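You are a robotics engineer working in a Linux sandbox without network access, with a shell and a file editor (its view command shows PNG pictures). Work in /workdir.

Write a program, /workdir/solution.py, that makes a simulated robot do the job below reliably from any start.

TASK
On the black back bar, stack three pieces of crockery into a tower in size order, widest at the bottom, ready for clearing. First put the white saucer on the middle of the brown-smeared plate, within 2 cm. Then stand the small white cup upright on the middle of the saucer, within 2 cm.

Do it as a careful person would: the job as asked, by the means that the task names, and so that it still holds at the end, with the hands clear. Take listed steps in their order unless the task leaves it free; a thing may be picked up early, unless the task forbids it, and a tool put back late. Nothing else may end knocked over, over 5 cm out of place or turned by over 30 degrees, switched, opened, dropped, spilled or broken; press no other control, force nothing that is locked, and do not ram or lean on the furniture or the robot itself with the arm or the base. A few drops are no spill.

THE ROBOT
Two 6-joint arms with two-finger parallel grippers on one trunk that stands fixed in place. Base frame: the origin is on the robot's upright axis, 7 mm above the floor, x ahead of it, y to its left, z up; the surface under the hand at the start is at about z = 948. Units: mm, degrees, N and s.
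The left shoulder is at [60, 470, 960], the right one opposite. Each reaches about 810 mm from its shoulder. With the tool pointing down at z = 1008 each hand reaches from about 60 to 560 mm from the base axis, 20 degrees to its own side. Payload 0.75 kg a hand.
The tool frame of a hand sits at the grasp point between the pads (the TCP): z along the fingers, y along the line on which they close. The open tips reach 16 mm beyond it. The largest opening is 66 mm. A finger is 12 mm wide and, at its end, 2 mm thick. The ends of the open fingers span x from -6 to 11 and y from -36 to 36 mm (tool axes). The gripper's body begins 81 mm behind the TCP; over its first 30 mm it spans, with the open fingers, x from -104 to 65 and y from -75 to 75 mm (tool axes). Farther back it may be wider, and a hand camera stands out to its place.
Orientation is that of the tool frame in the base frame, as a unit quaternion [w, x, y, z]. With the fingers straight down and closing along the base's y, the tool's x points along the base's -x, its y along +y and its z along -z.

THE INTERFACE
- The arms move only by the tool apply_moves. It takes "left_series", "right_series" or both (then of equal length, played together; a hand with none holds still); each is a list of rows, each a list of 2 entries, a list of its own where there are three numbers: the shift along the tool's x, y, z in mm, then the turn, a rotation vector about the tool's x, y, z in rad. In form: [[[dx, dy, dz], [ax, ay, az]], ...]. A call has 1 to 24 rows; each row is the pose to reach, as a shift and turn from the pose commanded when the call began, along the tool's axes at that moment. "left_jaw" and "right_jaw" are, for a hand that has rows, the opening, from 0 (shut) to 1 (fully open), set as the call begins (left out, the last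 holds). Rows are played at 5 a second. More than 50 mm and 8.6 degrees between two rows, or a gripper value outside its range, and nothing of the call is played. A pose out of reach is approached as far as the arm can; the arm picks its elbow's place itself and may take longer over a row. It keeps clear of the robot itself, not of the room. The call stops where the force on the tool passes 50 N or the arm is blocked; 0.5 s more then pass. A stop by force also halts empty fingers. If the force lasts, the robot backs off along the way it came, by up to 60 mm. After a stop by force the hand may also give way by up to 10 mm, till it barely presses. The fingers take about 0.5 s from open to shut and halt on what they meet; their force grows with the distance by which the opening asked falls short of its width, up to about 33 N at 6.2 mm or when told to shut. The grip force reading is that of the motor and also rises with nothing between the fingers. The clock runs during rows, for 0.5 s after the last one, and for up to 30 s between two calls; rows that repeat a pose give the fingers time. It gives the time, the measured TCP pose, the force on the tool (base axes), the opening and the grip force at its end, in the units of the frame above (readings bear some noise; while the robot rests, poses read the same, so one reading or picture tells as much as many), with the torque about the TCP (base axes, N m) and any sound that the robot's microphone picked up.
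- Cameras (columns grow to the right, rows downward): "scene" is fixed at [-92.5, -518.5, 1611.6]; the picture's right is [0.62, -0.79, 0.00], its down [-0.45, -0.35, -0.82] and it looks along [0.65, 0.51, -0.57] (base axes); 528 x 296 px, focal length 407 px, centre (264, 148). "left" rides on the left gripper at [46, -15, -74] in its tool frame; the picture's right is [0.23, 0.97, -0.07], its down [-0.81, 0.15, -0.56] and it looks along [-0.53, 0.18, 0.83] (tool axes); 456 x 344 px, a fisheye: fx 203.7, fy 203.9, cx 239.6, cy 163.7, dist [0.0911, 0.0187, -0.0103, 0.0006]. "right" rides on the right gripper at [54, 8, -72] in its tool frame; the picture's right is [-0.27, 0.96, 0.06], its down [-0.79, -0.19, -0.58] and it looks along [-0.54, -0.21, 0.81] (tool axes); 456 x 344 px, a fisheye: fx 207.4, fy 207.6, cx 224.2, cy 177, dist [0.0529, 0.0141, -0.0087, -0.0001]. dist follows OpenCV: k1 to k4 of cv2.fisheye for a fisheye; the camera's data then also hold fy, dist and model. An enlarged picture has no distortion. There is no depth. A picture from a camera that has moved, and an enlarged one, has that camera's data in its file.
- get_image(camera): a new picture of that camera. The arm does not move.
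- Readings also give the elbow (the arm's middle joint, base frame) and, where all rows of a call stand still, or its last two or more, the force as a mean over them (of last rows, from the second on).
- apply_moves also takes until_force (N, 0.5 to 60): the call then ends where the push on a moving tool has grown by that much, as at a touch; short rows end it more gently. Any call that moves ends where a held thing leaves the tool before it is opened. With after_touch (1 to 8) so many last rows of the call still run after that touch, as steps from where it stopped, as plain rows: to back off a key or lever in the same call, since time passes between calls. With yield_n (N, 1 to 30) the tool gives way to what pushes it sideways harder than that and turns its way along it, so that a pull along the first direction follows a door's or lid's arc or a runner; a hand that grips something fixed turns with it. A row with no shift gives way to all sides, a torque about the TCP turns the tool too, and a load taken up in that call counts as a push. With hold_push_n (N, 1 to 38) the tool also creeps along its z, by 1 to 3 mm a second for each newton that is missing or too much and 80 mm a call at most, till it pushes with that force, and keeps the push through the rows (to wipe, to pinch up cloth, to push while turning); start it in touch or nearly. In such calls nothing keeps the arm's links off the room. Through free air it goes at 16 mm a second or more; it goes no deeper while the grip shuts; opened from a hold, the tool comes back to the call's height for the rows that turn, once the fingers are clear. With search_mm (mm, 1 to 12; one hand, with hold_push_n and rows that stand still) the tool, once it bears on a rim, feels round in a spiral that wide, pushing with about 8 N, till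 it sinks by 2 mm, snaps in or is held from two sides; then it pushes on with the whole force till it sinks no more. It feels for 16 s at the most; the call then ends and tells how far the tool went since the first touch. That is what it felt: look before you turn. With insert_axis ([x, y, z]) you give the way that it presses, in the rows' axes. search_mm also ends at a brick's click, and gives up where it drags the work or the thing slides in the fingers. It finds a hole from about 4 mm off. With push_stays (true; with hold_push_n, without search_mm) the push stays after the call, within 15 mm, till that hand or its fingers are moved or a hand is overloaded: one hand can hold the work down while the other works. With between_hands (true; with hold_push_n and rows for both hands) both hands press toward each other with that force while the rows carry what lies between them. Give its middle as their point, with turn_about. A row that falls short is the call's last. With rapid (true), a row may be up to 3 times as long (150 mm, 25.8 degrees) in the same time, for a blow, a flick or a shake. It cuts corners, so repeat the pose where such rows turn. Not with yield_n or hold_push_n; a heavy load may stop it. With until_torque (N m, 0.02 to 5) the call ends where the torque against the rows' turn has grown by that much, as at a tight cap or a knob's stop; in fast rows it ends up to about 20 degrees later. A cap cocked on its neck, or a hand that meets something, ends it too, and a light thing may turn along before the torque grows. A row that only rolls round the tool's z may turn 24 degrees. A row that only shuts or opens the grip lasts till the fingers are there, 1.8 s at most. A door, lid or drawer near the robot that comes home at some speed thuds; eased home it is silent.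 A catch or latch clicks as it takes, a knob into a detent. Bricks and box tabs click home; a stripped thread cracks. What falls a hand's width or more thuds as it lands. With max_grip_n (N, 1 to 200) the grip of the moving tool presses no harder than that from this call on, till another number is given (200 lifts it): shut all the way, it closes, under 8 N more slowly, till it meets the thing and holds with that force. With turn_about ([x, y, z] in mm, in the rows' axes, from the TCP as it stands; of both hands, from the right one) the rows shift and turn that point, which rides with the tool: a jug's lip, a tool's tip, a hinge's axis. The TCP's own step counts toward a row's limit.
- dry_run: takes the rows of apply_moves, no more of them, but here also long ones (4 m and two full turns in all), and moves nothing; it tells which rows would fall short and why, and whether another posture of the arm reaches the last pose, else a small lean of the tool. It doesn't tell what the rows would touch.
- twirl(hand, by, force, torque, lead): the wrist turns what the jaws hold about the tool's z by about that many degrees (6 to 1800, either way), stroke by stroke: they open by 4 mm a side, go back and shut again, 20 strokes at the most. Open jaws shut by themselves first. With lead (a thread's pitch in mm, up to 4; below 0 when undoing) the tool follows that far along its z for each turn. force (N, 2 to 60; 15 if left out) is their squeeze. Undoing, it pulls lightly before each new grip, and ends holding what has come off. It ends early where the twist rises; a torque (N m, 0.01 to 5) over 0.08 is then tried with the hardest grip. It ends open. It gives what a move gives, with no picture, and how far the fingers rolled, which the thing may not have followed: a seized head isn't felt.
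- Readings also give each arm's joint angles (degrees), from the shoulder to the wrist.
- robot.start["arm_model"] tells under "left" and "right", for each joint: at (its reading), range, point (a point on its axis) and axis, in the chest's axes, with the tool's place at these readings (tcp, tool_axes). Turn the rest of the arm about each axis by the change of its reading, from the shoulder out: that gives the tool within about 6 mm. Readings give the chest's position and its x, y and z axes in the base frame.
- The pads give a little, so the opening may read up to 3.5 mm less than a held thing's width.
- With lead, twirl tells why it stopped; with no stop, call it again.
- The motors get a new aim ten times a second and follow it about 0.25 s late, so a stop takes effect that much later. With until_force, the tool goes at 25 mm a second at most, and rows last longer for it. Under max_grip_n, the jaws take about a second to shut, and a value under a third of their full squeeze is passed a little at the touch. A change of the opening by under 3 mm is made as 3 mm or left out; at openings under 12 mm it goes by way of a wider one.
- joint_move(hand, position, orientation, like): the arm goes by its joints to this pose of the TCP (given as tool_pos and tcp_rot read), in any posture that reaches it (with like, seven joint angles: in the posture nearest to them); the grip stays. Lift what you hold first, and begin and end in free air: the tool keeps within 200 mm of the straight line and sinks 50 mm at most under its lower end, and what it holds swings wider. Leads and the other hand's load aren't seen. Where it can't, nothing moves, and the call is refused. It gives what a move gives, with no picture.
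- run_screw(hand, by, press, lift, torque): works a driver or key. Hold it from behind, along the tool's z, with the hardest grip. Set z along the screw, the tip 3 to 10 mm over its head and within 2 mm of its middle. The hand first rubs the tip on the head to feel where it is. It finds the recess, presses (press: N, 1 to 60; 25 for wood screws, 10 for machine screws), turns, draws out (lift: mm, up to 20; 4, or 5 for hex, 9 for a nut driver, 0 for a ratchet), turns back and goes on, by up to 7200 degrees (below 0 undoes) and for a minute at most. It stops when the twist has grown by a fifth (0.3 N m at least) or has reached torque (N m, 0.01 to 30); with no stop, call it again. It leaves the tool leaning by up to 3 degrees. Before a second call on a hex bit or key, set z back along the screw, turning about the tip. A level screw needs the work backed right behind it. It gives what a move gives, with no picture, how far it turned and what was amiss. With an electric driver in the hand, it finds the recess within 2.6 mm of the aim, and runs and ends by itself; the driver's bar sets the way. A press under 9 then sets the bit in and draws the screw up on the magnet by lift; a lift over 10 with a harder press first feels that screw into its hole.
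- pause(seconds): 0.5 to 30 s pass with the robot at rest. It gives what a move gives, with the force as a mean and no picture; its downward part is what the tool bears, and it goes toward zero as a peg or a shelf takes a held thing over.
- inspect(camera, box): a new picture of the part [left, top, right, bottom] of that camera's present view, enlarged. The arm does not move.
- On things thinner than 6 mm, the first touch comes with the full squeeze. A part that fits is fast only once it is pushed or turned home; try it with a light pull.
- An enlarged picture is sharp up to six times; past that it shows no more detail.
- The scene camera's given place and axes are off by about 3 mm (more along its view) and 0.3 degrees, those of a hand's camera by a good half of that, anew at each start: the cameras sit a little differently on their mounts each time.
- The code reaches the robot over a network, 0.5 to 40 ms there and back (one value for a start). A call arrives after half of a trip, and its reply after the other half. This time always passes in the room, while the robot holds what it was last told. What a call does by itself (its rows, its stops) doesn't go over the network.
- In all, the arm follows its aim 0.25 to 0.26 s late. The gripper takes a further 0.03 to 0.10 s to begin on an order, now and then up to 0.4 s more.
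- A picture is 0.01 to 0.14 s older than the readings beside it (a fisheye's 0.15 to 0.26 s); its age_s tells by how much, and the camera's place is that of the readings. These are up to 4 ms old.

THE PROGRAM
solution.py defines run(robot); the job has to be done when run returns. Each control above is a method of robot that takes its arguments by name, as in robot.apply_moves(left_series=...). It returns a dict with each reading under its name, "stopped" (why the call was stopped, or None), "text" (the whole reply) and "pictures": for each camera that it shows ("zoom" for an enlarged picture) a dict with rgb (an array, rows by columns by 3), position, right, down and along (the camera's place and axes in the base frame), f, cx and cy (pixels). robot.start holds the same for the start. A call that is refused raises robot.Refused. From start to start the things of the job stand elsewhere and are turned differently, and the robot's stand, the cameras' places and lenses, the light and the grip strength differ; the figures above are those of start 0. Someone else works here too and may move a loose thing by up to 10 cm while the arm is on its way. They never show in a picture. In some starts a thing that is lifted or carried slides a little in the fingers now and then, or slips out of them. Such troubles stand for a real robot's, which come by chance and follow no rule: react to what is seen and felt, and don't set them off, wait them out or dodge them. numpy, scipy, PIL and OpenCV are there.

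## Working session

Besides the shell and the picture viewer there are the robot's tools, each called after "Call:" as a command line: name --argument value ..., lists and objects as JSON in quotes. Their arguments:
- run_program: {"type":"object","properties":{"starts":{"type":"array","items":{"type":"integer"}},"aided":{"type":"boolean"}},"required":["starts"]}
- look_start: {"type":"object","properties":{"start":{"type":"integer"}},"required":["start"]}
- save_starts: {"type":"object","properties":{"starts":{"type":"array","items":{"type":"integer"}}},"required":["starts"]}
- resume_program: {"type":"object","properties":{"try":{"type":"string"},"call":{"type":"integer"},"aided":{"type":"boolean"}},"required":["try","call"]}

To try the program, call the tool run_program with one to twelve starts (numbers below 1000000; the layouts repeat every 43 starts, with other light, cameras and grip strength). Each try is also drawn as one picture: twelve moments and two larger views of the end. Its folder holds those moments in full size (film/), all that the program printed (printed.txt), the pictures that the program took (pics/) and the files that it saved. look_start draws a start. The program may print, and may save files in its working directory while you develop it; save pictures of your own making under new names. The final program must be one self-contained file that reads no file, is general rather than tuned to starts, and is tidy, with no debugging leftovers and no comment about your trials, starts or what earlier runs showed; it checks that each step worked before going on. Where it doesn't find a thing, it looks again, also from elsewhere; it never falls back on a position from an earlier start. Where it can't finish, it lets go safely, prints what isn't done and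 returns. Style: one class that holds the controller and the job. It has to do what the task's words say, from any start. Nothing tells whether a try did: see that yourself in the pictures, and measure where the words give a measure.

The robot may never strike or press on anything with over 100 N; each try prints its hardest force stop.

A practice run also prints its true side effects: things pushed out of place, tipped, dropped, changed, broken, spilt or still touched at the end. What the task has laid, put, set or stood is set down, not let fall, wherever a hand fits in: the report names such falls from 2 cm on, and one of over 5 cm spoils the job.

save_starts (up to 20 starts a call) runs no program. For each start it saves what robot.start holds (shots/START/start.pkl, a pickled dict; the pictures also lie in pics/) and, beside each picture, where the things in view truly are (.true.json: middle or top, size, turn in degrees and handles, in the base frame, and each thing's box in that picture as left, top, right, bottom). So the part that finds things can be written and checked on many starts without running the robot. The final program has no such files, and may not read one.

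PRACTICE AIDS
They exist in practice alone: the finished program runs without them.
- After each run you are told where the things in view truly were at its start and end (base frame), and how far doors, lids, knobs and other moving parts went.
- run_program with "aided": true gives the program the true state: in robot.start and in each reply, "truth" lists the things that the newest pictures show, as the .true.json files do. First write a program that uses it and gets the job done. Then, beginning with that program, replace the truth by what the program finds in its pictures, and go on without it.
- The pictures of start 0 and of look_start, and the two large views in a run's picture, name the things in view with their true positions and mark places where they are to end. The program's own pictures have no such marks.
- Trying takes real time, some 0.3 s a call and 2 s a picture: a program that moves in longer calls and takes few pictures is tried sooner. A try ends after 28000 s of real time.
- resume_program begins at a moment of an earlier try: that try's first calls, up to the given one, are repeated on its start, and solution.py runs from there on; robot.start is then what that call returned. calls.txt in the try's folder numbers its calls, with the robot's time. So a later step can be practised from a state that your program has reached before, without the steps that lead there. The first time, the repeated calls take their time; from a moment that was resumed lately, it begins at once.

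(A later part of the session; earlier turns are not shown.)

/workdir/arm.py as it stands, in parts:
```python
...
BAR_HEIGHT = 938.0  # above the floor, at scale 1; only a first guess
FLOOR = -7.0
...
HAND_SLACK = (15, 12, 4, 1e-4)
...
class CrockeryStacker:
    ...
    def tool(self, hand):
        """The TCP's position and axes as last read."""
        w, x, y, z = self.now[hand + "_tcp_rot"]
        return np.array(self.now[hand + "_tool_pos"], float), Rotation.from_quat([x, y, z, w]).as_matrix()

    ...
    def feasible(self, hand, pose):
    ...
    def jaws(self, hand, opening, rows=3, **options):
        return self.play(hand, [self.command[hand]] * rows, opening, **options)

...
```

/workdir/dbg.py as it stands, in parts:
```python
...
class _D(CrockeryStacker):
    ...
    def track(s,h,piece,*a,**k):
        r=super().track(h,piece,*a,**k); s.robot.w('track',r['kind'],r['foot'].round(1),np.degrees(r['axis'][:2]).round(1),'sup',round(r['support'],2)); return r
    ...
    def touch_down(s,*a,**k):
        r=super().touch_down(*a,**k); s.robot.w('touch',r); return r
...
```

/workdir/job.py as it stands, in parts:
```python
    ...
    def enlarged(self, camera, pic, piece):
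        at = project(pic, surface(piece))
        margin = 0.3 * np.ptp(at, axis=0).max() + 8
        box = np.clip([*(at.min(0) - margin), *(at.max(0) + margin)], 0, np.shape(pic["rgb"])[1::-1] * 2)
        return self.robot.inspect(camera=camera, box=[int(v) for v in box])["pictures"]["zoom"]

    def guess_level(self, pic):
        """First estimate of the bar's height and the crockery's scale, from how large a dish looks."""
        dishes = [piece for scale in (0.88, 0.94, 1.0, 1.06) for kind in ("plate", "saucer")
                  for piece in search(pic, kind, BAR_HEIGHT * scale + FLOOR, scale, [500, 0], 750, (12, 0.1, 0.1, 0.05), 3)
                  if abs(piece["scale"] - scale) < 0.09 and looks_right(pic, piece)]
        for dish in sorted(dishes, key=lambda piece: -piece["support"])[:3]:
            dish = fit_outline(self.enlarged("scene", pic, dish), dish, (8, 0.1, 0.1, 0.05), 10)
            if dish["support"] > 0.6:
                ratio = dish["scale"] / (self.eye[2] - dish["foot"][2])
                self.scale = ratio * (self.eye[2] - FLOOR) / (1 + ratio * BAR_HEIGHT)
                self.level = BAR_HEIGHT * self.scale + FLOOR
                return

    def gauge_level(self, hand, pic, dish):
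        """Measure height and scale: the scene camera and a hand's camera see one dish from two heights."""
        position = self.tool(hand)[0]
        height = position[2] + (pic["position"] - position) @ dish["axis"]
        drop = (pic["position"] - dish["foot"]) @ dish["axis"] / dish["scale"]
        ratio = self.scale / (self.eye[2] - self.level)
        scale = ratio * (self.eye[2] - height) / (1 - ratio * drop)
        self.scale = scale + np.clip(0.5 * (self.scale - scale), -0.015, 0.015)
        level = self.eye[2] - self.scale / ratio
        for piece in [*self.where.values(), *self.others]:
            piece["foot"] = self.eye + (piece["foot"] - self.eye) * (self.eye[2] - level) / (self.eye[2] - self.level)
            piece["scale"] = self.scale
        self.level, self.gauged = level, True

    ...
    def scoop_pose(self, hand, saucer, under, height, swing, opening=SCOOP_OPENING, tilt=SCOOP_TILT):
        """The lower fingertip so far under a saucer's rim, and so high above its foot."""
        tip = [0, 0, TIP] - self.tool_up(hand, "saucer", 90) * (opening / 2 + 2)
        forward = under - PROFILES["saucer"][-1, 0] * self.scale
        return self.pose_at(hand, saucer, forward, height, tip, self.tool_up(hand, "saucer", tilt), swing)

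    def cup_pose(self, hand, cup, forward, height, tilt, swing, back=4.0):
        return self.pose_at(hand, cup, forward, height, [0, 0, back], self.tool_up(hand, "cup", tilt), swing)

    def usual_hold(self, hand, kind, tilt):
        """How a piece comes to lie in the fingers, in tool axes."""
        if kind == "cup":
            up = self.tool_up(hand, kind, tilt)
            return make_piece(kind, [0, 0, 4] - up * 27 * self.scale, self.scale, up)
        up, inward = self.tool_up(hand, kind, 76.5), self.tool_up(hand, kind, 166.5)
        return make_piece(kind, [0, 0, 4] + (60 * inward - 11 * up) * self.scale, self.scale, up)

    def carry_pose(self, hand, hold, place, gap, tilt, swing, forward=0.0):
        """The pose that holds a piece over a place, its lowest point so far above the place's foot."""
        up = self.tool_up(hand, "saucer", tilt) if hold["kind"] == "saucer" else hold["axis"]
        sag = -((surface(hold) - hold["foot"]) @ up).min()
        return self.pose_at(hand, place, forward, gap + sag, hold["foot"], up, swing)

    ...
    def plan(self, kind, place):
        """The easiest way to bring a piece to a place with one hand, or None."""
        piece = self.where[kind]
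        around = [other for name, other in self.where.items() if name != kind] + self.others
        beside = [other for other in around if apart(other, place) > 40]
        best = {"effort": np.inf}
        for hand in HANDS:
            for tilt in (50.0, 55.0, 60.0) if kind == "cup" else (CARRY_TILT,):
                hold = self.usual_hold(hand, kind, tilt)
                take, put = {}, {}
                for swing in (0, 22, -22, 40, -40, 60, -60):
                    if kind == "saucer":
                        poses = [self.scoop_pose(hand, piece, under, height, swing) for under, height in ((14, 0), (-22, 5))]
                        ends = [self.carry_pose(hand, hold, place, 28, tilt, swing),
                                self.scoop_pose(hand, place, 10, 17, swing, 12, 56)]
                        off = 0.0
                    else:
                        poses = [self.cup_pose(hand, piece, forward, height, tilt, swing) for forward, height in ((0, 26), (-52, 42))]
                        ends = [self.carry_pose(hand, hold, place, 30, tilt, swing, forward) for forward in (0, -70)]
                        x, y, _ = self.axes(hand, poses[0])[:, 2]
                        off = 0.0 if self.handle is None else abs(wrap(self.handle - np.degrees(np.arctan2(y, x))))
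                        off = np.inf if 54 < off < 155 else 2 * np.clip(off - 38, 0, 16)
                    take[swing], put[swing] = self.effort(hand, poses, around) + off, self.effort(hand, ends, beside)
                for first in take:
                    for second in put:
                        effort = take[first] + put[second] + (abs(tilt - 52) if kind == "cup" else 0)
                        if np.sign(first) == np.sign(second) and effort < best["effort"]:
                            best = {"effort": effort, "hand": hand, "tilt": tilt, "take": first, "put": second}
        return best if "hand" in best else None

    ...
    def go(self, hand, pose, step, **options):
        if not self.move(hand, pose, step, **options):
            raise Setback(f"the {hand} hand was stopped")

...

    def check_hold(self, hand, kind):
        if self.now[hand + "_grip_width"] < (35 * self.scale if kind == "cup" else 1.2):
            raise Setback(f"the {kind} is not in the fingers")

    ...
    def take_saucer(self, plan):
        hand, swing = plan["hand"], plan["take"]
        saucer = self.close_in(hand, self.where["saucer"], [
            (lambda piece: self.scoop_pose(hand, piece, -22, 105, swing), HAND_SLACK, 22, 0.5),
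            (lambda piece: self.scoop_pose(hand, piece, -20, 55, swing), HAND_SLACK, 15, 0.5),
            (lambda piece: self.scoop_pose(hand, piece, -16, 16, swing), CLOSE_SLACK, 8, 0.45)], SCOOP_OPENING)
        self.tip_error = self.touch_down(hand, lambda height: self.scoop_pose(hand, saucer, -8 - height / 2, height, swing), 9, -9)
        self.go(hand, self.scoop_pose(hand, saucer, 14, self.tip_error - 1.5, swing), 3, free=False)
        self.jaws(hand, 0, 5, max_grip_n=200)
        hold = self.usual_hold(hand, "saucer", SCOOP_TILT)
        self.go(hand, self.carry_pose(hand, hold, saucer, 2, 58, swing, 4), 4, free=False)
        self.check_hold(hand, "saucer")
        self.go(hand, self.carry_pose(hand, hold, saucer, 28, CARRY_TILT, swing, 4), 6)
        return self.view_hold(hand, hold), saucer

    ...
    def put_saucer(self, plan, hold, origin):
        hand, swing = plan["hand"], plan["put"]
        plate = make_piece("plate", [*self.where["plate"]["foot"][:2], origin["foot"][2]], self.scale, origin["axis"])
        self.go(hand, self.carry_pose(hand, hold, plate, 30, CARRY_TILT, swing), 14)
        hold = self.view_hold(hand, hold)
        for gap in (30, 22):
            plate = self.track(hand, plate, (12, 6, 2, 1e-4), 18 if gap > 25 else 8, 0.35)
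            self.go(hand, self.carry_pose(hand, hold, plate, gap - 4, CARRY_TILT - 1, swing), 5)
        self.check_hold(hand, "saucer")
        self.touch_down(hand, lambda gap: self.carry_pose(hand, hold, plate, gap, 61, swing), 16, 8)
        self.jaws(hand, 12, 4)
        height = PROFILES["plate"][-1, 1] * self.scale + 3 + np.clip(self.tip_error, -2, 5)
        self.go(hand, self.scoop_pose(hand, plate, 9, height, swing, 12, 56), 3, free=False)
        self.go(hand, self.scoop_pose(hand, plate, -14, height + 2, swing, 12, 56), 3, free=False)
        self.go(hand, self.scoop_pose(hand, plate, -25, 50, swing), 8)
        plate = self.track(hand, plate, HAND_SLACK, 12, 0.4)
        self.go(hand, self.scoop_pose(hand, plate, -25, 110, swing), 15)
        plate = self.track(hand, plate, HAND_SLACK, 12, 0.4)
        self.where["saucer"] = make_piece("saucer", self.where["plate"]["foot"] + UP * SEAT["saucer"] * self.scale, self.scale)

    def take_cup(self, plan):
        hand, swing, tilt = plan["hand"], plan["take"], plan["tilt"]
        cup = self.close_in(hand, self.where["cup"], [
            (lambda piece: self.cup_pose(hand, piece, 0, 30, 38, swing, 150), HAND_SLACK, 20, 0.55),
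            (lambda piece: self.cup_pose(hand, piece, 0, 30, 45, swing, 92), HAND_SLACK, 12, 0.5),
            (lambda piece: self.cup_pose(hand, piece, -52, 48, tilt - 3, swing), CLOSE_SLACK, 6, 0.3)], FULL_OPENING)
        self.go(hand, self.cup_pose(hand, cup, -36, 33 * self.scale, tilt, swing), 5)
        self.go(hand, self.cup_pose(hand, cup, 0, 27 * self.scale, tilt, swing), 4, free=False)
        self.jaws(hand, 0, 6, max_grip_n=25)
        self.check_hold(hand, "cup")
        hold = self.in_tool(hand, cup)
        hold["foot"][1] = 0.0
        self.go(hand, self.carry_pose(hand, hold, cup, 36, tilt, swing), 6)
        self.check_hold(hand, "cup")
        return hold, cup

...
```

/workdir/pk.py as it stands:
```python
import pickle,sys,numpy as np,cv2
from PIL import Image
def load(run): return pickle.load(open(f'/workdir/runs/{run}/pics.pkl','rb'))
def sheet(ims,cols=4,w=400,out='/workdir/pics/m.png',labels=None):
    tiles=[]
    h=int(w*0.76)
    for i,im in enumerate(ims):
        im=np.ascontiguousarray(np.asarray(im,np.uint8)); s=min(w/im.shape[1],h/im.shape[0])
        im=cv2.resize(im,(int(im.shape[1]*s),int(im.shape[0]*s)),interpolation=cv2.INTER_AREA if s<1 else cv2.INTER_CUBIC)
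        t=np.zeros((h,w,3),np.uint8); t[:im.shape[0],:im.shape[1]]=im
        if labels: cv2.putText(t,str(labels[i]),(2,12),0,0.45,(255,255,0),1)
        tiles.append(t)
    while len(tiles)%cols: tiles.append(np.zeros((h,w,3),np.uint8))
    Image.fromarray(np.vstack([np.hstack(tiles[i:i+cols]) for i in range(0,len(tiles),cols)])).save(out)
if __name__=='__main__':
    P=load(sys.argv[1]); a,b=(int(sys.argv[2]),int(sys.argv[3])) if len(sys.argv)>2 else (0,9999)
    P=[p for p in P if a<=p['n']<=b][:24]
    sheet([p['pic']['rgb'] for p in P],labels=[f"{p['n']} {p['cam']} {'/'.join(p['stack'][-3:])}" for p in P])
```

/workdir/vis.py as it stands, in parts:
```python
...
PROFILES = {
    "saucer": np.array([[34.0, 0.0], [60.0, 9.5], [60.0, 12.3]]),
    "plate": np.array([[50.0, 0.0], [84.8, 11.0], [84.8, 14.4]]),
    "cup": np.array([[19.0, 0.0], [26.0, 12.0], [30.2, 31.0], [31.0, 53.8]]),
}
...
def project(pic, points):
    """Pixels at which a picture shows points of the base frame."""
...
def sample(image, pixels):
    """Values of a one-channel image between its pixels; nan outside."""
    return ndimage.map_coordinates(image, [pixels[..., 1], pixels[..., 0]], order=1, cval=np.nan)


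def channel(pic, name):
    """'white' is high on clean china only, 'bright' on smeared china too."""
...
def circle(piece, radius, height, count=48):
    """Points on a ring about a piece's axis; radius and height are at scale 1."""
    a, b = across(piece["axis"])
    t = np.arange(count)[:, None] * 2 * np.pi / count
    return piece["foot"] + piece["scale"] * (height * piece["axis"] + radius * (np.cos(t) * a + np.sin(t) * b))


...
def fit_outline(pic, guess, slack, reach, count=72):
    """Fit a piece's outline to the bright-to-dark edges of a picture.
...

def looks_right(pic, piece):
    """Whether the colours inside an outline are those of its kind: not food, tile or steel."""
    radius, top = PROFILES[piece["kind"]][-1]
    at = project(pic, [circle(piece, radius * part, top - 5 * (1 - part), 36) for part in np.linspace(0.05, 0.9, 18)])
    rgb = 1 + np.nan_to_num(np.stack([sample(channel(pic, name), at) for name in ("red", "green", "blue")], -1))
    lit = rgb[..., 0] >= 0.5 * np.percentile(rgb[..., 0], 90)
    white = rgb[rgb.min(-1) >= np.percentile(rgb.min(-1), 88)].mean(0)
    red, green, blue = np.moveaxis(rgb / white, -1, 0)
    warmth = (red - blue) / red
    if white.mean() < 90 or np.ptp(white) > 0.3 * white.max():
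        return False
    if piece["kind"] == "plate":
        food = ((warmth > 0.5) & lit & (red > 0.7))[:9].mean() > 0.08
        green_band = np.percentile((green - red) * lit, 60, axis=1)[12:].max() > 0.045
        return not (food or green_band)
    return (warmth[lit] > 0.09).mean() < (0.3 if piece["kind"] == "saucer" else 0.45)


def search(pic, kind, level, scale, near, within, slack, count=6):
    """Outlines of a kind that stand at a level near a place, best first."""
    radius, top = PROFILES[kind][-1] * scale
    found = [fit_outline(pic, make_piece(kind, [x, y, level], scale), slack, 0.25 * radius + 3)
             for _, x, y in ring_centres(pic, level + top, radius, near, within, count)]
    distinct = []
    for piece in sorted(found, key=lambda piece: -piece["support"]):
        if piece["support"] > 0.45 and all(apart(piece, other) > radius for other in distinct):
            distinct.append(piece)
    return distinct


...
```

```bash
cd /workdir && python3 - <<'E'
import re
v=open('vis.py').read()
a=v.index('def looks_right'); b=v.index('def search')
v=v[:a]+'''def smear(pic, piece):
    """How brown the china inside an outline is; infinite where it is no china or holds food."""
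    radius, top = PROFILES[piece["kind"]][-1]
    at = project(pic, [circle(piece, radius * part, top - 5 * (1 - part), 36) for part in np.linspace(0.05, 0.88, 18)])
    rgb = 1 + np.nan_to_num(np.stack([sample(channel(pic, name), at) for name in ("red", "green", "blue")], -1))
    lit = rgb[..., 0] >= 0.5 * np.percentile(rgb[..., 0], 90)
    white = rgb[rgb.min(-1) >= np.percentile(rgb.min(-1), 88)].mean(0)
    red, green, blue = np.moveaxis(rgb / white, -1, 0)
    warmth = (red - blue) / red
    food = ((warmth > 0.5) & lit & (red > 0.7))[:9].mean() > 0.06
    green_band = np.percentile((green - red) * lit, 60, axis=1)[12:].max() > 0.05
    if white.mean() < 90 or np.ptp(white) > 0.3 * white.max() or food or green_band:
        return np.inf
    return np.percentile(warmth[lit], 88)


def looks_right(pic, piece):
    return smear(pic, piece) < {"saucer": 0.07, "cup": 0.2, "plate": 0.5}[piece["kind"]]


'''+v[b:]
open('vis.py','w').write(v)
j=open('job.py').read()
a=j.index('    def guess_level'); b=j.index('    def gauge_level')
j=j[:a]+'''    def implied_scale(self, dish):
        """The scale at which a dish of this apparent size stands on a bar of the usual height."""
        ratio = dish["scale"] / (self.eye[2] - dish["foot"][2])
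        return ratio * (self.eye[2] - FLOOR) / (1 + ratio * BAR_HEIGHT)

    def guess_level(self, pic):
        """First estimate of the bar's height and the crockery's scale, from how large the dishes look."""
        dishes = [piece for scale in (0.88, 0.94, 1.0, 1.06) for kind in ("plate", "saucer")
                  for piece in search(pic, kind, BAR_HEIGHT * scale + FLOOR, scale, [500, 0], 750, (12, 0.1, 0.1, 0.05), 3)
                  if abs(piece["scale"] - scale) < 0.09 and looks_right(pic, piece)
                  and (kind == "plate") == (smear(pic, piece) > 0.03)]

        def merit(dish):
            return dish["support"] + max([other["support"] for other in dishes if other["kind"] != dish["kind"]
                                          and abs(self.implied_scale(other) - self.implied_scale(dish)) < 0.03], default=0)

        for dish in sorted(dishes, key=lambda dish: -merit(dish) - dish["support"])[:3]:
            dish = fit_outline(self.enlarged("scene", pic, dish), dish, (8, 0.1, 0.1, 0.05), 10)
            if dish["support"] > 0.6:
                self.scale = self.implied_scale(dish)
                self.level = BAR_HEIGHT * self.scale + FLOOR
                return

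'''+j[b:]
j=j.replace('''        self.go(hand, self.scoop_pose(hand, saucer, 14, self.tip_error - 1.5, swing), 3, free=False)
''','''        self.skim(hand, lambda under, height: self.scoop_pose(hand, saucer, under, self.tip_error + height, swing))
''')
j=j.replace('''    def check_hold(''','''    def skim(self, hand, pose_for):
        """Slide a fingertip under a rim just clear of the bar, on which its pad would catch."""
        height = 2.5
        for under in (-6, 0, 6, 12):
            self.go(hand, pose_for(under, height), 3, free=False)
            height += 0.7 * np.clip(pose_for(under, 1.7)[2] - self.tool(hand)[0][2], -2, 2)

    def check_hold(''')
a=j.index('        self.touch_down(hand, lambda gap: self.carry_pose(hand, hold, plate, gap, 61'); b=j.index('        plate = self.track(hand, plate, HAND_SLACK, 12, 0.4)')
j=j[:a]+'''        self.touch_down(hand, lambda gap: self.carry_pose(hand, hold, plate, gap, 62, swing, 3), 14, 6)
        self.jaws(hand, 24, 4)
        height = PROFILES["plate"][-1, 1] * self.scale + 1 + np.clip(self.tip_error, -2, 5)
        tilt = next((tilt for tilt in range(28, 52, 4)
                     if self.feasible(hand, self.scoop_pose(hand, plate, 5, height, swing, 24, tilt))), 52)
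        self.go(hand, self.scoop_pose(hand, plate, 5, height, swing, 24, tilt), 12, free=False)
        self.go(hand, self.scoop_pose(hand, plate, -16, height + 2, swing, 24, tilt), 4, free=False)
        self.go(hand, self.scoop_pose(hand, plate, -25, 50, swing, 24, tilt), 8)
'''+j[b:]
j=j.replace('''        self.go(hand, self.scoop_pose(hand, plate, -25, 110, swing), 15)
        plate = self.track(hand, plate, HAND_SLACK, 12, 0.4)
''','''        self.enlarged(hand, plate["picture"], plate)
        self.go(hand, self.scoop_pose(hand, plate, -25, 100, swing, 24, 45), 15)
        plate = self.track(hand, plate, HAND_SLACK, 12, 0.4)
        self.enlarged(hand, plate["picture"], plate)
''')
j=j.replace('''self.scoop_pose(hand, place, 10, 17, swing, 12, 56)]''','''self.scoop_pose(hand, place, 5, 16, swing, 24, 48)]''')
j=j.replace('''        self.go(hand, self.cup_pose(hand, cup, 0, 27 * self.scale, tilt, swing), 4, free=False)
''','''        self.go(hand, self.cup_pose(hand, cup, -8, 29 * self.scale, tilt, swing), 4, free=False)
        self.go(hand, self.cup_pose(hand, cup, 0, 35 * self.scale, tilt, swing), 4, free=False)
''').replace('up * 27 * self.scale','up * 35 * self.scale')
j=j.replace('''        margin = 0.3 * np.ptp(at, axis=0).max() + 8
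''','''        margin = (0.4 if piece["kind"] == "cup" else 0.08) * np.ptp(at, axis=0).max() + 4
''')
open('job.py','w').write(j)
E
cat vis.py arm.py job.py dbg.py > solution.py; cat t4.py; python3 t4.py | tail -45
```

```text
from dev import *
exec(open('vis.py').read()+open('arm.py').read()+open('job.py').read())
class R: pass
for s in range(40):
    T=truth(s); r=R(); r.start=start(s); c=CrockeryStacker(r)
    if s==18: T['used plate']=dict(centre=[489.,98,985],foot_top_z=[977,0])
    if 'used plate' not in T: continue
    c.scale=T['saucer']['size'][0]/120.3; c.level=T['saucer']['foot_top_z'][0]; c.handle=T['espresso cup']['yaw']
    c.where={k:make_piece(k,tfoot(T,k),c.scale) for k in NAMES}; t=time.time()
    P=[c.plan(k,c.where['plate']) for k in ('saucer','cup')]
    print(s,*[p and (p['hand'][0],round(p['effort']),int(p['tilt']),p['take'],p['put']) for p in P],end='\n' if s%2 else ' | ')
print(time.time()-t)
0 ('r', 0, 64, 0, 0) ('r', 2, 50, 0, 0) | 1 ('r', 0, 64, 0, 0) ('r', 2, 50, 0, 0)
2 ('l', 0, 64, 0, 0) ('r', 2, 50, 0, 0) | 3 ('l', 0, 64, 0, 0) ('r', 20, 50, -22, -22)
4 ('l', 0, 64, 0, 0) ('l', 20, 50, 22, 22) | 6 ('l', 0, 64, 0, 0) ('r', 20, 50, -22, -22) | 7 ('r', 0, 64, 0, 0) ('r', 29, 50, 0, 0)
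8 ('l', 4, 64, 0, 0) ('r', 17, 50, 0, 0) | 9 ('l', 33, 64, -60, -22) ('l', 27, 50, 40, 22)
10 ('l', 27, 64, -40, -22) ('r', 2, 50, 0, 0) | 11 ('l', 0, 64, 0, 0) ('r', 14, 50, 0, 0)
12 ('l', 25, 64, -40, -22) ('r', 2, 50, 0, 0) | 13 ('r', 11, 64, 0, 0) ('r', 2, 50, 0, 0)
14 ('l', 16, 64, 0, 0) ('l', 2, 50, 0, 0) | 15 ('l', 0, 64, 0, 0) ('l', 22, 60, 0, 0)
16 ('l', 0, 64, 0, 0) ('r', 2, 50, 0, 0) | 17 ('r', 0, 64, 0, 0) ('r', 2, 50, 0, 0)
18 ('l', 0, 64, 0, 0) ('r', 24, 60, 0, 0) | 19 ('l', 0, 64, 0, 0) ('r', 4, 50, 0, 0)
20 ('l', 15, 64, 0, 0) ('l', 20, 50, 22, 22) | 21 ('r', 0, 64, 0, 0) ('r', 12, 60, 0, 0)
22 ('l', 0, 64, 0, 0) ('r', 9, 60, 0, 0) | 23 ('l', 13, 64, 0, 0) ('r', 2, 50, 0, 0)
24 ('l', 0, 64, 0, 0) ('l', 43, 60, 0, 0) | 25 ('l', 0, 64, 0, 0) ('r', 2, 50, 0, 0)
26 ('r', 23, 64, 0, 0) ('r', 17, 60, 0, 0) | 27 ('l', 0, 64, 0, 0) ('r', 7, 55, 0, 0)
28 ('l', 28, 64, -40, -22) ('l', 8, 60, 0, 0) | 29 ('r', 0, 64, 0, 0) ('r', 2, 50, 0, 0)
30 ('l', 0, 64, 0, 0) ('r', 7, 50, 0, 0) | 31 ('l', 25, 64, -40, -22) ('l', 72, 60, 22, 22)
32 ('l', 0, 64, 0, 0) ('r', 2, 50, 0, 0) | 33 ('l', 0, 64, 0, 0) ('r', 26, 50, -22, -22)
34 ('l', 0, 64, 0, 0) ('r', 2, 50, 0, 0) | 35 ('l', 2, 64, 0, 0) ('r', 18, 50, 0, 0)
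36 ('l', 32, 64, -40, -22) ('r', 3, 55, 0, 0) | 37 ('l', 0, 64, 0, 0) ('r', 2, 50, 0, 0)
38 ('l', 0, 64, 0, 0) ('r', 3, 55, 0, 0) | 39 ('l', 1, 64, 0, 0) ('r', 2, 50, 0, 0)
0.26781558990478516
```

Call:
run_program --starts '[0,1,3,4,5,7,9,10,15,24,26,31]' --aided true

```text
start 0: the program ran to its end; ended at 146 s after 106 calls; force stops 0; side effects: none; picture: runs/010_start0/film.png
truly, at the start (base frame, mm): saucer middle [447.0, 145.0, 955.0], turned -34.0 degrees; used plate top [470.0, -234.0, 956.0], turned -35.0 degrees; espresso cup middle [696.0, -368.0, 976.0], turned 10.0 degrees; used plate middle [470.0, -234.0, 956.0], turned 145.0 degrees; roll drawer middle [434.0, -49.0, 805.0], slid to 67.3 (shut 0.0, open 374.0)
truly, at the end (base frame, mm): saucer middle [467.0, -232.0, 962.0], turned -65.0 degrees; used plate top [470.0, -234.0, 956.0], turned -35.0 degrees; espresso cup middle [483.0, -228.0, 990.0], turned 38.0 degrees; chicken pie middle [420.0, 675.0, 975.0], turned 5.0 degrees; pie plate middle [420.0, 675.0, 956.0], turned 5.0 degrees; spare till roll middle [412.0, 215.0, 791.0], turned 5.0 degrees
truly, parts that move: roll drawer slides from 0 (shut) to 374 (open) mm: 67.3 at the start, 67.3 to 67.3 on the way, 67.3 at the end
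setback: the cup has been moved

start 1: the program ran to its end; ended at 107 s after 87 calls; force stops 0; side effects: none; picture: runs/010_start1/film.png
truly, at the start (base frame, mm): saucer middle [388.0, 208.0, 934.0], turned 130.0 degrees; used plate top [521.0, -93.0, 935.0], turned 47.0 degrees; espresso cup middle [532.0, -253.0, 955.0], turned -10.0 degrees; used plate middle [521.0, -93.0, 935.0], turned -133.0 degrees; roll drawer middle [498.0, 100.0, 787.0], slid to 0.0 (shut 0.0, open 366.0)
truly, at the end (base frame, mm): saucer middle [531.0, -85.0, 941.0], turned 107.0 degrees; used plate top [521.0, -93.0, 935.0], turned 47.0 degrees; espresso cup middle [537.0, -85.0, 969.0], turned 6.0 degrees
truly, parts that move: roll drawer slides from 0 (shut) to 366 (open) mm: 0 at the start, 0 to 0 on the way, 0 at the end

start 3: the program ran to its end; ended at 195 s after 144 calls; force stops 0; side effects: none; picture: runs/010_start3/film.png
truly, at the start (base frame, mm): saucer middle [492.0, 354.0, 851.0], turned 147.0 degrees; used plate top [408.0, 95.0, 851.0], turned 80.0 degrees; espresso cup middle [406.0, -174.0, 869.0], turned -12.0 degrees; used plate middle [408.0, 95.0, 852.0], turned -100.0 degrees; roll drawer middle [427.0, 56.0, 718.0], slid to 0.0 (shut 0.0, open 332.0)
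truly, at the end (base frame, mm): saucer middle [409.0, 96.0, 857.0], turned 148.0 degrees; used plate top [408.0, 95.0, 851.0], turned 80.0 degrees; espresso cup middle [416.0, 96.0, 882.0], turned 10.0 degrees; chicken pie middle [488.0, 681.0, 868.0], turned 21.0 degrees; pie plate middle [488.0, 681.0, 852.0], turned 21.0 degrees
truly, parts that move: roll drawer slides from 0 (shut) to 332 (open) mm: 0 at the start, 0 to 0 on the way, 0 at the end
setback: the plate is not where it was
setback: the cup has been moved

start 4: the program ran to its end; ended at 114 s after 88 calls; force stops 0; side effects: none; picture: runs/010_start4/film.png
truly, at the start (base frame, mm): saucer middle [531.0, 366.0, 867.0], turned 59.0 degrees; used plate top [655.0, 149.0, 868.0], turned 81.0 degrees; espresso cup middle [503.0, -49.0, 886.0], turned 8.0 degrees; roll drawer middle [449.0, 278.0, 731.0], slid to 0.0 (shut 0.0, open 340.0); used plate middle [655.0, 149.0, 868.0], turned -99.0 degrees
truly, at the end (base frame, mm): saucer middle [663.0, 147.0, 873.0], turned 43.0 degrees; used plate top [654.0, 149.0, 868.0], turned 81.0 degrees; espresso cup middle [668.0, 159.0, 899.0], turned 30.0 degrees
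truly, parts that move: roll drawer slides from 0 (shut) to 340 (open) mm: 0 at the start, 0 to 0 on the way, 0 at the end

start 5: the program ran to its end; ended at 99 s after 71 calls; force stops 0; side effects: saucer was dropped, not set down; saucer was let fall 7 cm into its place; picture: runs/010_start5/film.png
truly, at the start (base frame, mm): saucer middle [638.0, 564.0, 963.0], turned 77.0 degrees; used plate top [602.0, 289.0, 964.0], turned 72.0 degrees; espresso cup middle [706.0, 123.0, 984.0], turned -13.0 degrees
truly, at the end (base frame, mm): saucer middle [611.0, 293.0, 970.0], turned 43.0 degrees; used plate top [606.0, 289.0, 964.0], turned 71.0 degrees; espresso cup middle [706.0, 123.0, 984.0], turned -13.0 degrees; used plate middle [606.0, 289.0, 964.0], turned -109.0 degrees; roll drawer middle [455.0, 575.0, 812.0], slid to 63.3 (shut 0.0, open 376.0)
truly, parts that move: roll drawer slides from 0 (shut) to 376 (open) mm: 63.3 at the start, 63.3 to 63.3 on the way, 63.3 at the end
setback: the saucer has been moved
setback: the plate is not where it was
setback: the saucer is not in the fingers

start 7: the program ran to its end; ended at 101 s after 74 calls; force stops 0; side effects: saucer was dropped, not set down; saucer was let fall 9 cm into its place; picture: runs/010_start7/film.png
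truly, at the start (base frame, mm): saucer middle [421.0, 137.0, 926.0], turned 24.0 degrees; used plate top [523.0, -139.0, 927.0], turned 55.0 degrees; espresso cup middle [712.0, -130.0, 947.0], turned 6.0 degrees; used plate middle [523.0, -139.0, 927.0], turned -125.0 degrees; roll drawer middle [437.0, 237.0, 781.0], slid to 61.1 (shut 0.0, open 362.0)
truly, at the end (base frame, mm): saucer middle [637.0, -100.0, 931.0], turned -13.0 degrees; used plate top [523.0, -139.0, 927.0], turned 55.0 degrees; espresso cup middle [722.0, -132.0, 947.0], turned 9.0 degrees
truly, parts that move: roll drawer slides from 0 (shut) to 362 (open) mm: 61.1 at the start, 61.1 to 61.1 on the way, 61.1 at the end
setback: the plate is not where it was
setback: cannot see the saucer
setback: cannot see the saucer

start 9: the program ran to its end; ended at 186 s after 143 calls; force stops 0; side effects: saucer was dropped, not set down; saucer was let fall 7 cm into its place; picture: runs/010_start9/film.png
truly, at the start (base frame, mm): saucer middle [384.0, 420.0, 884.0], turned -22.0 degrees; used plate top [443.0, 208.0, 885.0], turned -164.0 degrees; espresso cup middle [437.0, -74.0, 904.0], turned 21.0 degrees; used plate middle [443.0, 208.0, 885.0], turned 16.0 degrees; roll drawer middle [399.0, 159.0, 747.0], slid to 0.0 (shut 0.0, open 342.0)
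truly, at the end (base frame, mm): saucer middle [445.0, 210.0, 891.0], turned -10.0 degrees; used plate top [448.0, 206.0, 885.0], turned -164.0 degrees; espresso cup middle [458.0, 208.0, 917.0], turned 26.0 degrees
truly, parts that move: roll drawer slides from 0 (shut) to 342 (open) mm: 0 at the start, 0 to 0 on the way, 0 at the end
setback: the plate is not where it was
setback: the saucer is not in the fingers

start 10: the program ran to its end; ended at 110 s after 88 calls; force stops 0; side effects: used plate was pushed out of place; picture: runs/010_start10/film.png
truly, at the start (base frame, mm): saucer middle [360.0, 278.0, 930.0], turned 167.0 degrees; used plate top [486.0, -52.0, 931.0], turned 74.0 degrees; espresso cup middle [509.0, -288.0, 951.0], turned 23.0 degrees; used plate middle [486.0, -52.0, 931.0], turned -106.0 degrees; roll drawer middle [420.0, 110.0, 785.0], slid to 61.0 (shut 0.0, open 362.0)
truly, at the end (base frame, mm): saucer middle [508.0, -194.0, 930.0], turned 158.0 degrees; used plate top [555.0, -317.0, 932.0], turned 14.0 degrees; espresso cup middle [559.0, -312.0, 959.0], turned 44.0 degrees; used plate middle [555.0, -317.0, 932.0], turned -166.0 degrees; chicken pie middle [402.0, 810.0, 949.0], turned 5.0 degrees; pie plate middle [402.0, 810.0, 931.0], turned 5.0 degrees
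truly, parts that move: roll drawer slides from 0 (shut) to 362 (open) mm: 61 at the start, 61 to 61 on the way, 61 at the end

start 15: the program ran to its end; ended at 109 s after 86 calls; force stops 0; side effects: none; picture: runs/010_start15/film.png
truly, at the start (base frame, mm): saucer middle [524.0, 419.0, 946.0], turned -12.0 degrees; used plate top [526.0, 230.0, 947.0], turned -106.0 degrees; espresso cup middle [530.0, -114.0, 967.0], turned -19.0 degrees; used plate middle [526.0, 230.0, 947.0], turned 74.0 degrees
truly, at the end (base frame, mm): saucer middle [529.0, 229.0, 953.0], turned -34.0 degrees; used plate top [526.0, 230.0, 947.0], turned -106.0 degrees; espresso cup middle [534.0, 234.0, 981.0], turned 4.0 degrees; used plate middle [526.0, 230.0, 947.0], turned 74.0 degrees
truly, parts that move: roll drawer slides from 0 (shut) to 371 (open) mm: 31.7 at the start, 31.7 to 31.7 on the way, 31.7 at the end

start 24: the program ran to its end; ended at 115 s after 91 calls; force stops 0; side effects: none; picture: runs/010_start24/film.png
truly, at the start (base frame, mm): saucer middle [555.0, 341.0, 855.0], turned 110.0 degrees; used plate top [588.0, 102.0, 856.0], turned 172.0 degrees; espresso cup middle [526.0, -152.0, 874.0], turned -15.0 degrees; chicken pie middle [402.0, 747.0, 873.0], turned 38.0 degrees; pie plate middle [402.0, 747.0, 856.0], turned 38.0 degrees; microwave time dial middle [425.0, 1082.0, 999.0], turned to -0.0 degrees (shut 0.0, open 330.0); roll drawer middle [436.0, 89.0, 721.0], slid to 0.0 (shut 0.0, open 335.0); used plate middle [588.0, 102.0, 856.0], turned -8.0 degrees; sausage roll middle [592.0, 547.0, 869.0], turned -52.0 degrees; sausage roll middle [665.0, 604.0, 869.0], turned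 -52.0 degrees
truly, at the end (base frame, mm): saucer middle [595.0, 98.0, 862.0], turned 88.0 degrees; used plate top [588.0, 102.0, 856.0], turned 172.0 degrees; espresso cup middle [601.0, 104.0, 887.0], turned 2.0 degrees; chicken pie middle [402.0, 747.0, 873.0], turned 38.0 degrees; pie plate middle [402.0, 747.0, 856.0], turned 38.0 degrees; sausage roll middle [592.0, 547.0, 869.0], turned -52.0 degrees
truly, parts that move: microwave time dial turns from 0 (shut) to 330 (open) degrees: -0 at the start, -0 to -0 on the way, -0 at the end; roll drawer slides from 0 (shut) to 335 (open) mm: 0 at the start, 0 to 0 on the way, 0 at the end; card drawer slides from 0 (shut) to 335 (open) mm: 0 at the start, 0 to 0 on the way, 0 at the end

start 26: the program ran to its end; ended at 105 s after 86 calls; force stops 0; side effects: none; picture: runs/010_start26/film.png
truly, at the start (base frame, mm): saucer middle [510.0, 159.0, 960.0], turned -148.0 degrees; used plate top [680.0, -100.0, 961.0], turned -64.0 degrees; espresso cup middle [495.0, -334.0, 981.0], turned 13.0 degrees; chicken pie middle [597.0, 683.0, 980.0], turned -19.0 degrees; pie plate middle [597.0, 683.0, 961.0], turned -19.0 degrees; roll drawer middle [540.0, -35.0, 810.0], slid to 0.0 (shut 0.0, open 374.0); used plate middle [680.0, -100.0, 961.0], turned 116.0 degrees
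truly, at the end (base frame, mm): saucer middle [740.0, -93.0, 973.0], turned -174.0 degrees; used plate top [680.0, -100.0, 961.0], turned -64.0 degrees; espresso cup middle [495.0, -334.0, 981.0], turned 13.0 degrees
truly, parts that move: roll drawer slides from 0 (shut) to 374 (open) mm: 0 at the start, 0 to 0 on the way, 0 at the end
setback: the plate is not where it was
setback: cannot see the saucer
setback: cannot see the saucer

start 31: the program ran to its end; ended at 113 s after 84 calls; force stops 0; side effects: none; picture: runs/010_start31/film.png
truly, at the start (base frame, mm): saucer middle [368.0, 272.0, 925.0], turned -19.0 degrees; used plate top [600.0, 150.0, 926.0], turned -166.0 degrees; espresso cup middle [557.0, -83.0, 945.0], turned 21.0 degrees; used plate middle [600.0, 150.0, 926.0], turned 14.0 degrees; roll drawer middle [481.0, 177.0, 780.0], slid to 0.0 (shut 0.0, open 361.0)
truly, at the end (base frame, mm): saucer middle [696.0, 88.0, 932.0], turned -4.0 degrees; used plate top [600.0, 150.0, 926.0], turned -166.0 degrees; espresso cup middle [601.0, 163.0, 952.0], turned 41.0 degrees
truly, parts that move: roll drawer slides from 0 (shut) to 361 (open) mm: 0 at the start, 0 to 0 on the way, 0 at the end
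```

```bash
cd /workdir; for s in 10 31; do echo == $s; grep -v '^[0-9]*  mv' runs/010_start$s/log.txt | head -48; done; for s in 3 5 7 9 26; do echo == $s;  grep -B7 -m1 'plate is not' runs/010_start$s/log.txt; done
```

```text
== 10
0    TRUE saucer [360.0, 278.0, 930.0] 0 167.0
0    TRUE espresso cup [509.0, -288.0, 951.0] 0 23.0
0    TRUE used plate [486.0, -52.0, 931.0] 0 -106.0
9 PLAN saucer {'effort': 30.077641524281876, 'hand': 'left', 'tilt': 64.0, 'take': -40, 'put': -22} level 920.7 scale 0.989 handle 19.999996671698774 {'plate': array([484., -45., 921.]), 'saucer': array([357., 286., 921.]), 'cup': array([ 497., -286.,  921.])}
11 track saucer [367.1 274.9 930.4] [0.2 2.8] sup 0.97
13 track saucer [367.5 279.3 928.4] [0.3 2.3] sup 0.89
15 track saucer [368.7 282.2 926.8] [0.3 1.9] sup 0.82
20 touch 3.3130692196006066
23    TRUE saucer [361.0, 276.0, 930.0] 0 166.0
24    TRUE saucer [362.0, 271.0, 930.0] 1 166.0
25    TRUE saucer [364.0, 266.0, 934.0] 6 164.0
25  jaws 0 5.8
26    TRUE saucer [364.0, 267.0, 940.0] 18 165.0
27    TRUE saucer [363.0, 267.0, 961.0] 13 165.0
28 hold [ 2.2 -1.2 66. ] [ 0.07 -0.97 -0.23]
29    TRUE saucer [447.0, 9.0, 947.0] 22 161.0
29    TRUE used plate [507.0, -109.0, 931.0] 0 -114.0
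30    TRUE saucer [473.0, -56.0, 945.0] 23 163.0
30    TRUE used plate [524.0, -157.0, 932.0] 1 -131.0
31 hold [ 2.2 -1.2 66. ] [ 0.07 -0.97 -0.23]
32 track plate [ 538.7 -154.7  925.7] [ 1.3 -0.2] sup 0.93
33    TRUE saucer [523.0, -140.0, 945.0] 24 162.0
33    TRUE espresso cup [500.0, -329.0, 951.0] 0 20.0
33    TRUE used plate [546.0, -242.0, 932.0] 1 -157.0
34    TRUE saucer [536.0, -161.0, 945.0] 24 161.0
34    TRUE espresso cup [494.0, -341.0, 951.0] 0 22.0
34    TRUE used plate [554.0, -264.0, 932.0] 1 -166.0
35 track plate [ 564.9 -264.7  929.6] [1.2 0.3] sup 0.86
36    TRUE saucer [509.0, -202.0, 944.0] 22 159.0
36    TRUE espresso cup [473.0, -367.0, 951.0] 0 18.0
36    TRUE used plate [545.0, -306.0, 933.0] 2 -160.0
37    TRUE saucer [508.0, -202.0, 944.0] 23 158.0
38    TRUE saucer [508.0, -202.0, 944.0] 22 158.0
38    TRUE espresso cup [472.0, -368.0, 951.0] 0 18.0
38    TRUE used plate [545.0, -307.0, 933.0] 2 -160.0
39    TRUE saucer [509.0, -204.0, 940.0] 17 158.0
39    TRUE espresso cup [472.0, -368.0, 951.0] 0 17.0
40    TRUE saucer [510.0, -203.0, 950.0] 25 159.0
40    TRUE used plate [546.0, -308.0, 934.0] 3 -161.0
40 touch 19.33472279258683
41    TRUE saucer [510.0, -201.0, 943.0] 22 160.0
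41    TRUE used plate [546.0, -308.0, 931.0] 0 -161.0
41  jaws 24 24.2
42    TRUE saucer [509.0, -196.0, 930.0] 0 158.0
42    TRUE used plate [551.0, -313.0, 933.0] 3 -164.0
45 track plate [ 556.2 -313.9  935. ] [ 2.5 -0.4] sup 0.83
48 track plate [ 550.1 -313.7  930.8] [ 3.1 -1. ] sup 0.83
55 PLAN cup {'effort': 58.8, 'hand': 'right', 'tilt': 50.0, 'take': -40, 'put': -22} level 924.4 scale 0.984 handle 129.9999832806566 {'plate': array([ 548., -310.,  924.]), 'saucer': array([ 550., -314.,  931.]), 'cup': array([ 458., -369.,  924.])}
== 31
0    TRUE saucer [368.0, 272.0, 925.0] 0 -19.0
0    TRUE espresso cup [557.0, -83.0, 945.0] 0 21.0
0    TRUE used plate [600.0, 150.0, 926.0] 0 14.0
9 PLAN saucer {'effort': 24.8, 'hand': 'left', 'tilt': 64.0, 'take': -40, 'put': -22} level 920.2 scale 0.988 handle 10.000015089277674 {'plate': array([603., 148., 920.]), 'saucer': array([370., 272., 920.]), 'cup': array([550., -91., 920.])}
12 track saucer [374.2 269.2 929.8] [-2.6  1.6] sup 0.89
14 track saucer [375.2 271.6 930. ] [-3.3  1.7] sup 0.85
16 track saucer [375.1 274.8 928.9] [-3.6  1.4] sup 0.79
22 touch 1.0415300520202209
26    TRUE saucer [370.0, 268.0, 925.0] 0 -20.0
27    TRUE saucer [372.0, 263.0, 928.0] 6 -20.0
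27  jaws 0 6.0
28    TRUE saucer [373.0, 267.0, 935.0] 18 -18.0
29    TRUE saucer [370.0, 267.0, 954.0] 14 -18.0
30 hold [-4.7 -0.2 65.1] [ 0.05 -0.97 -0.22]
31    TRUE saucer [587.0, 140.0, 956.0] 13 -3.0
32 hold [-5.   0.8 65. ] [ 0.04 -0.98 -0.21]
33 track plate [611.  157.3 928. ] [-4.2  2.8] sup 0.51
34    TRUE saucer [601.0, 146.0, 960.0] 12 -1.0
35 track plate [677.  111.7 926.6] [ 2.2 -8.1] sup 0.6
36    TRUE saucer [676.0, 97.0, 946.0] 25 0.0
37    TRUE saucer [680.0, 94.0, 949.0] 26 0.0
38    TRUE saucer [680.0, 95.0, 946.0] 26 0.0
39    TRUE saucer [679.0, 95.0, 944.0] 26 0.0
40    TRUE saucer [679.0, 96.0, 942.0] 26 0.0
41 touch 5.7881973879621
42    TRUE saucer [678.0, 98.0, 936.0] 20 0.0
42  jaws 24 24.4
43    TRUE saucer [696.0, 88.0, 932.0] 12 -4.0
46 track plate [598.6 156.7 920.6] [0.2 1.1] sup 0.49
49 track plate [599.4 153.1 921.6] [-0.3  0.5] sup 0.78
55 PLAN cup {'effort': 52.32113407729864, 'hand': 'left', 'tilt': 60.0, 'take': 22, 'put': 22} level 924.2 scale 0.981 handle 10.000014680349292 {'plate': array([601., 153., 924.]), 'saucer': array([599., 153., 931.]), 'cup': array([548., -85., 924.])}
57 track cup [544.5 -80.8 913. ] [ 0.1 -0.9] sup 0.96
59 track cup [548.9 -75.8 912.1] [-0.4 -1.3] sup 0.94
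61 track cup [553.5 -70.2 913.9] [-0.5 -1.7] sup 0.51
65  jaws 0 59.4
66    TRUE espresso cup [559.0, -82.0, 980.0] 0 21.0
67    TRUE espresso cup [538.0, 153.0, 987.0] 1 34.0
68 track plate [604.6 172.7 913.6] [ 1.1 -2.4] sup 0.81
69    TRUE espresso cup [612.0, 159.0, 973.0] 1 38.0
71    TRUE espresso cup [611.0, 162.0, 968.0] 2 38.0
72    TRUE espresso cup [611.0, 163.0, 967.0] 2 39.0
73    TRUE espresso cup [612.0, 163.0, 966.0] 1 39.0
73 touch 22.603046617506152
74    TRUE espresso cup [603.0, 164.0, 952.0] 0 40.0
74  jaws 66.0 66.0
75    TRUE espresso cup [601.0, 163.0, 952.0] 0 41.0
== 3
32    TRUE saucer [395.0, 75.0, 882.0] 14 111.0
32  mv l [367. 129. 908.  65. -91.   0.] e [-0.1  0.7 -2.8] q [ -0. -32.  91.] F [-8.  9.  2.] w 3.5
33 hold [ 1.  -0.1 60.1] [ 0.04 -0.98 -0.21]
34    TRUE saucer [394.0, 74.0, 882.0] 14 111.0
34 track plate [466.6  52.9 844.8] [ 6.9 -8.5] sup 0.68
35    TRUE saucer [468.0, 38.0, 876.0] 28 113.0
35  mv l [438.  82. 915.  52. -89.   0.] e [-1.4 -0.2 -3.4] q [-1. -1. 90.] F [-9. 10.  2.] w 3.5
36 PRINT setback: the plate is not where it was
== 5
43  mv l [ 519.  525. 1004.   59.  -91.    0.] e [-0.8 -0.6 -0.8] q [-0. -1. 92.] F [16.  2. -1.] w 3.4
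44    TRUE saucer [581.0, 529.0, 989.0] 16 78.0
44  mv l [ 515.  525. 1020.   65.  -91.    0.] e [-0.6  0.3 -1.5] q [ 1. -8. 91.] F [17.  4. -2.] w 3.2
45 hold [ 1.4  0.7 66. ] [-0.03 -0.98 -0.18]
46    TRUE saucer [625.0, 289.0, 993.0] 16 52.0
46  mv l [ 560.  313. 1027.   66.  -91.    0.] e [ 0.1 -0.4 -3. ] q [ 2. -4. 88.] F [-15.   5.  -4.] w 3.0
47 hold [ 2.1  1.1 68.4] [-0.05 -0.98 -0.17]
48 PRINT setback: the plate is not where it was
== 7
33    TRUE saucer [530.0, -157.0, 962.0] 11 -3.0
33  mv r [ 471. -168.  975.   65.   86.    0.] e [-0.5 -1.   1.6] q [ -1. -15.  86.] F [12. 11. -6.] w 4.0
34 hold [-2.9  3.4 61.6] [ 0.03  0.97 -0.23]
35 track plate [ 601.  -102.8  913.1] [3.6 8.3] sup 0.58
36    TRUE saucer [611.0, -111.0, 950.0] 21 -4.0
37    TRUE saucer [612.0, -111.0, 950.0] 21 -4.0
37  mv r [ 558. -126.  979.   55.   85.    0.] e [-0.4  0.8 -4. ] q [ 0. 11. 84.] F [-15.  -8.  -2.] w 4.0
38 PRINT setback: the plate is not where it was
== 9
28  mv l [352. 462. 912.  55. -89. -60.] e [ 0.1  0.6 -0.5] q [ 63.  66. -47.] F [ 2. -1.  5.] w 3.6
29    TRUE saucer [386.0, 418.0, 913.0] 14 -20.0
29  mv l [350. 463. 929.  61. -89. -60.] e [-0.8  0.5 -2.9] q [ 66.  71. -50.] F [4. 2. 1.] w 3.6
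30 hold [-1.  -1.3 60.9] [ 0.02 -0.97 -0.24]
31    TRUE saucer [452.0, 214.0, 917.0] 14 -13.0
31  mv l [411. 253. 933.  61. -89. -22.] e [-0.6 -0.4 -1.4] q [114.  36. -50.] F [-10.   5.   2.] w 3.6
32 hold [-0.9 -1.  61.1] [ 0.02 -0.97 -0.23]
33 PRINT setback: the plate is not where it was
== 26
40  mv r [ 704. -121. 1026.   51.   96.    0.] e [-9.2 -4.4  3.9] q [ 0. 50. 96.] F [-21. -12.  -2.] w 3.7
40 touch 13.917121000671386
41    TRUE saucer [740.0, -93.0, 973.0] 10 -174.0
41  jaws 24 23.8
42  mv r [ 700. -120. 1014.   41.   96.    0.] e [-31.8 -17.6   3.5] q [ 0. 61. 96.] F [31. 17.  7.] w 23.8
43  mv r [ 683. -130. 1020.   41.   96.    0.] e [-17.4  -6.2   7. ] q [ 0. 63. 96.] F [-7. -4. -8.] w 23.8
44  mv r [ 682. -133. 1054.   41.   96.    0.] e [-24.6 -16.2   2. ] q [ 0. 65. 96.] F [30. 16.  8.] w 23.8
45 PRINT setback: the plate is not where it was
```

```bash
cd /workdir && cat > t6.py <<'E'
import pk,glob,sys
ims=[];lab=[]
for s in [0,1,3,4,5,7,9,10,15,24,26,31]:
    P=[p for p in pk.load(f'010_start{s}') if 'put_saucer' in p['stack'] and 'track' in p['stack']]
    ims.append(P[0]['pic']['rgb']); lab.append(f"{s} {P[0]['n']}")
pk.sheet(ims,labels=lab)
E
python3 t6.py
```

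```text
(no output)
```

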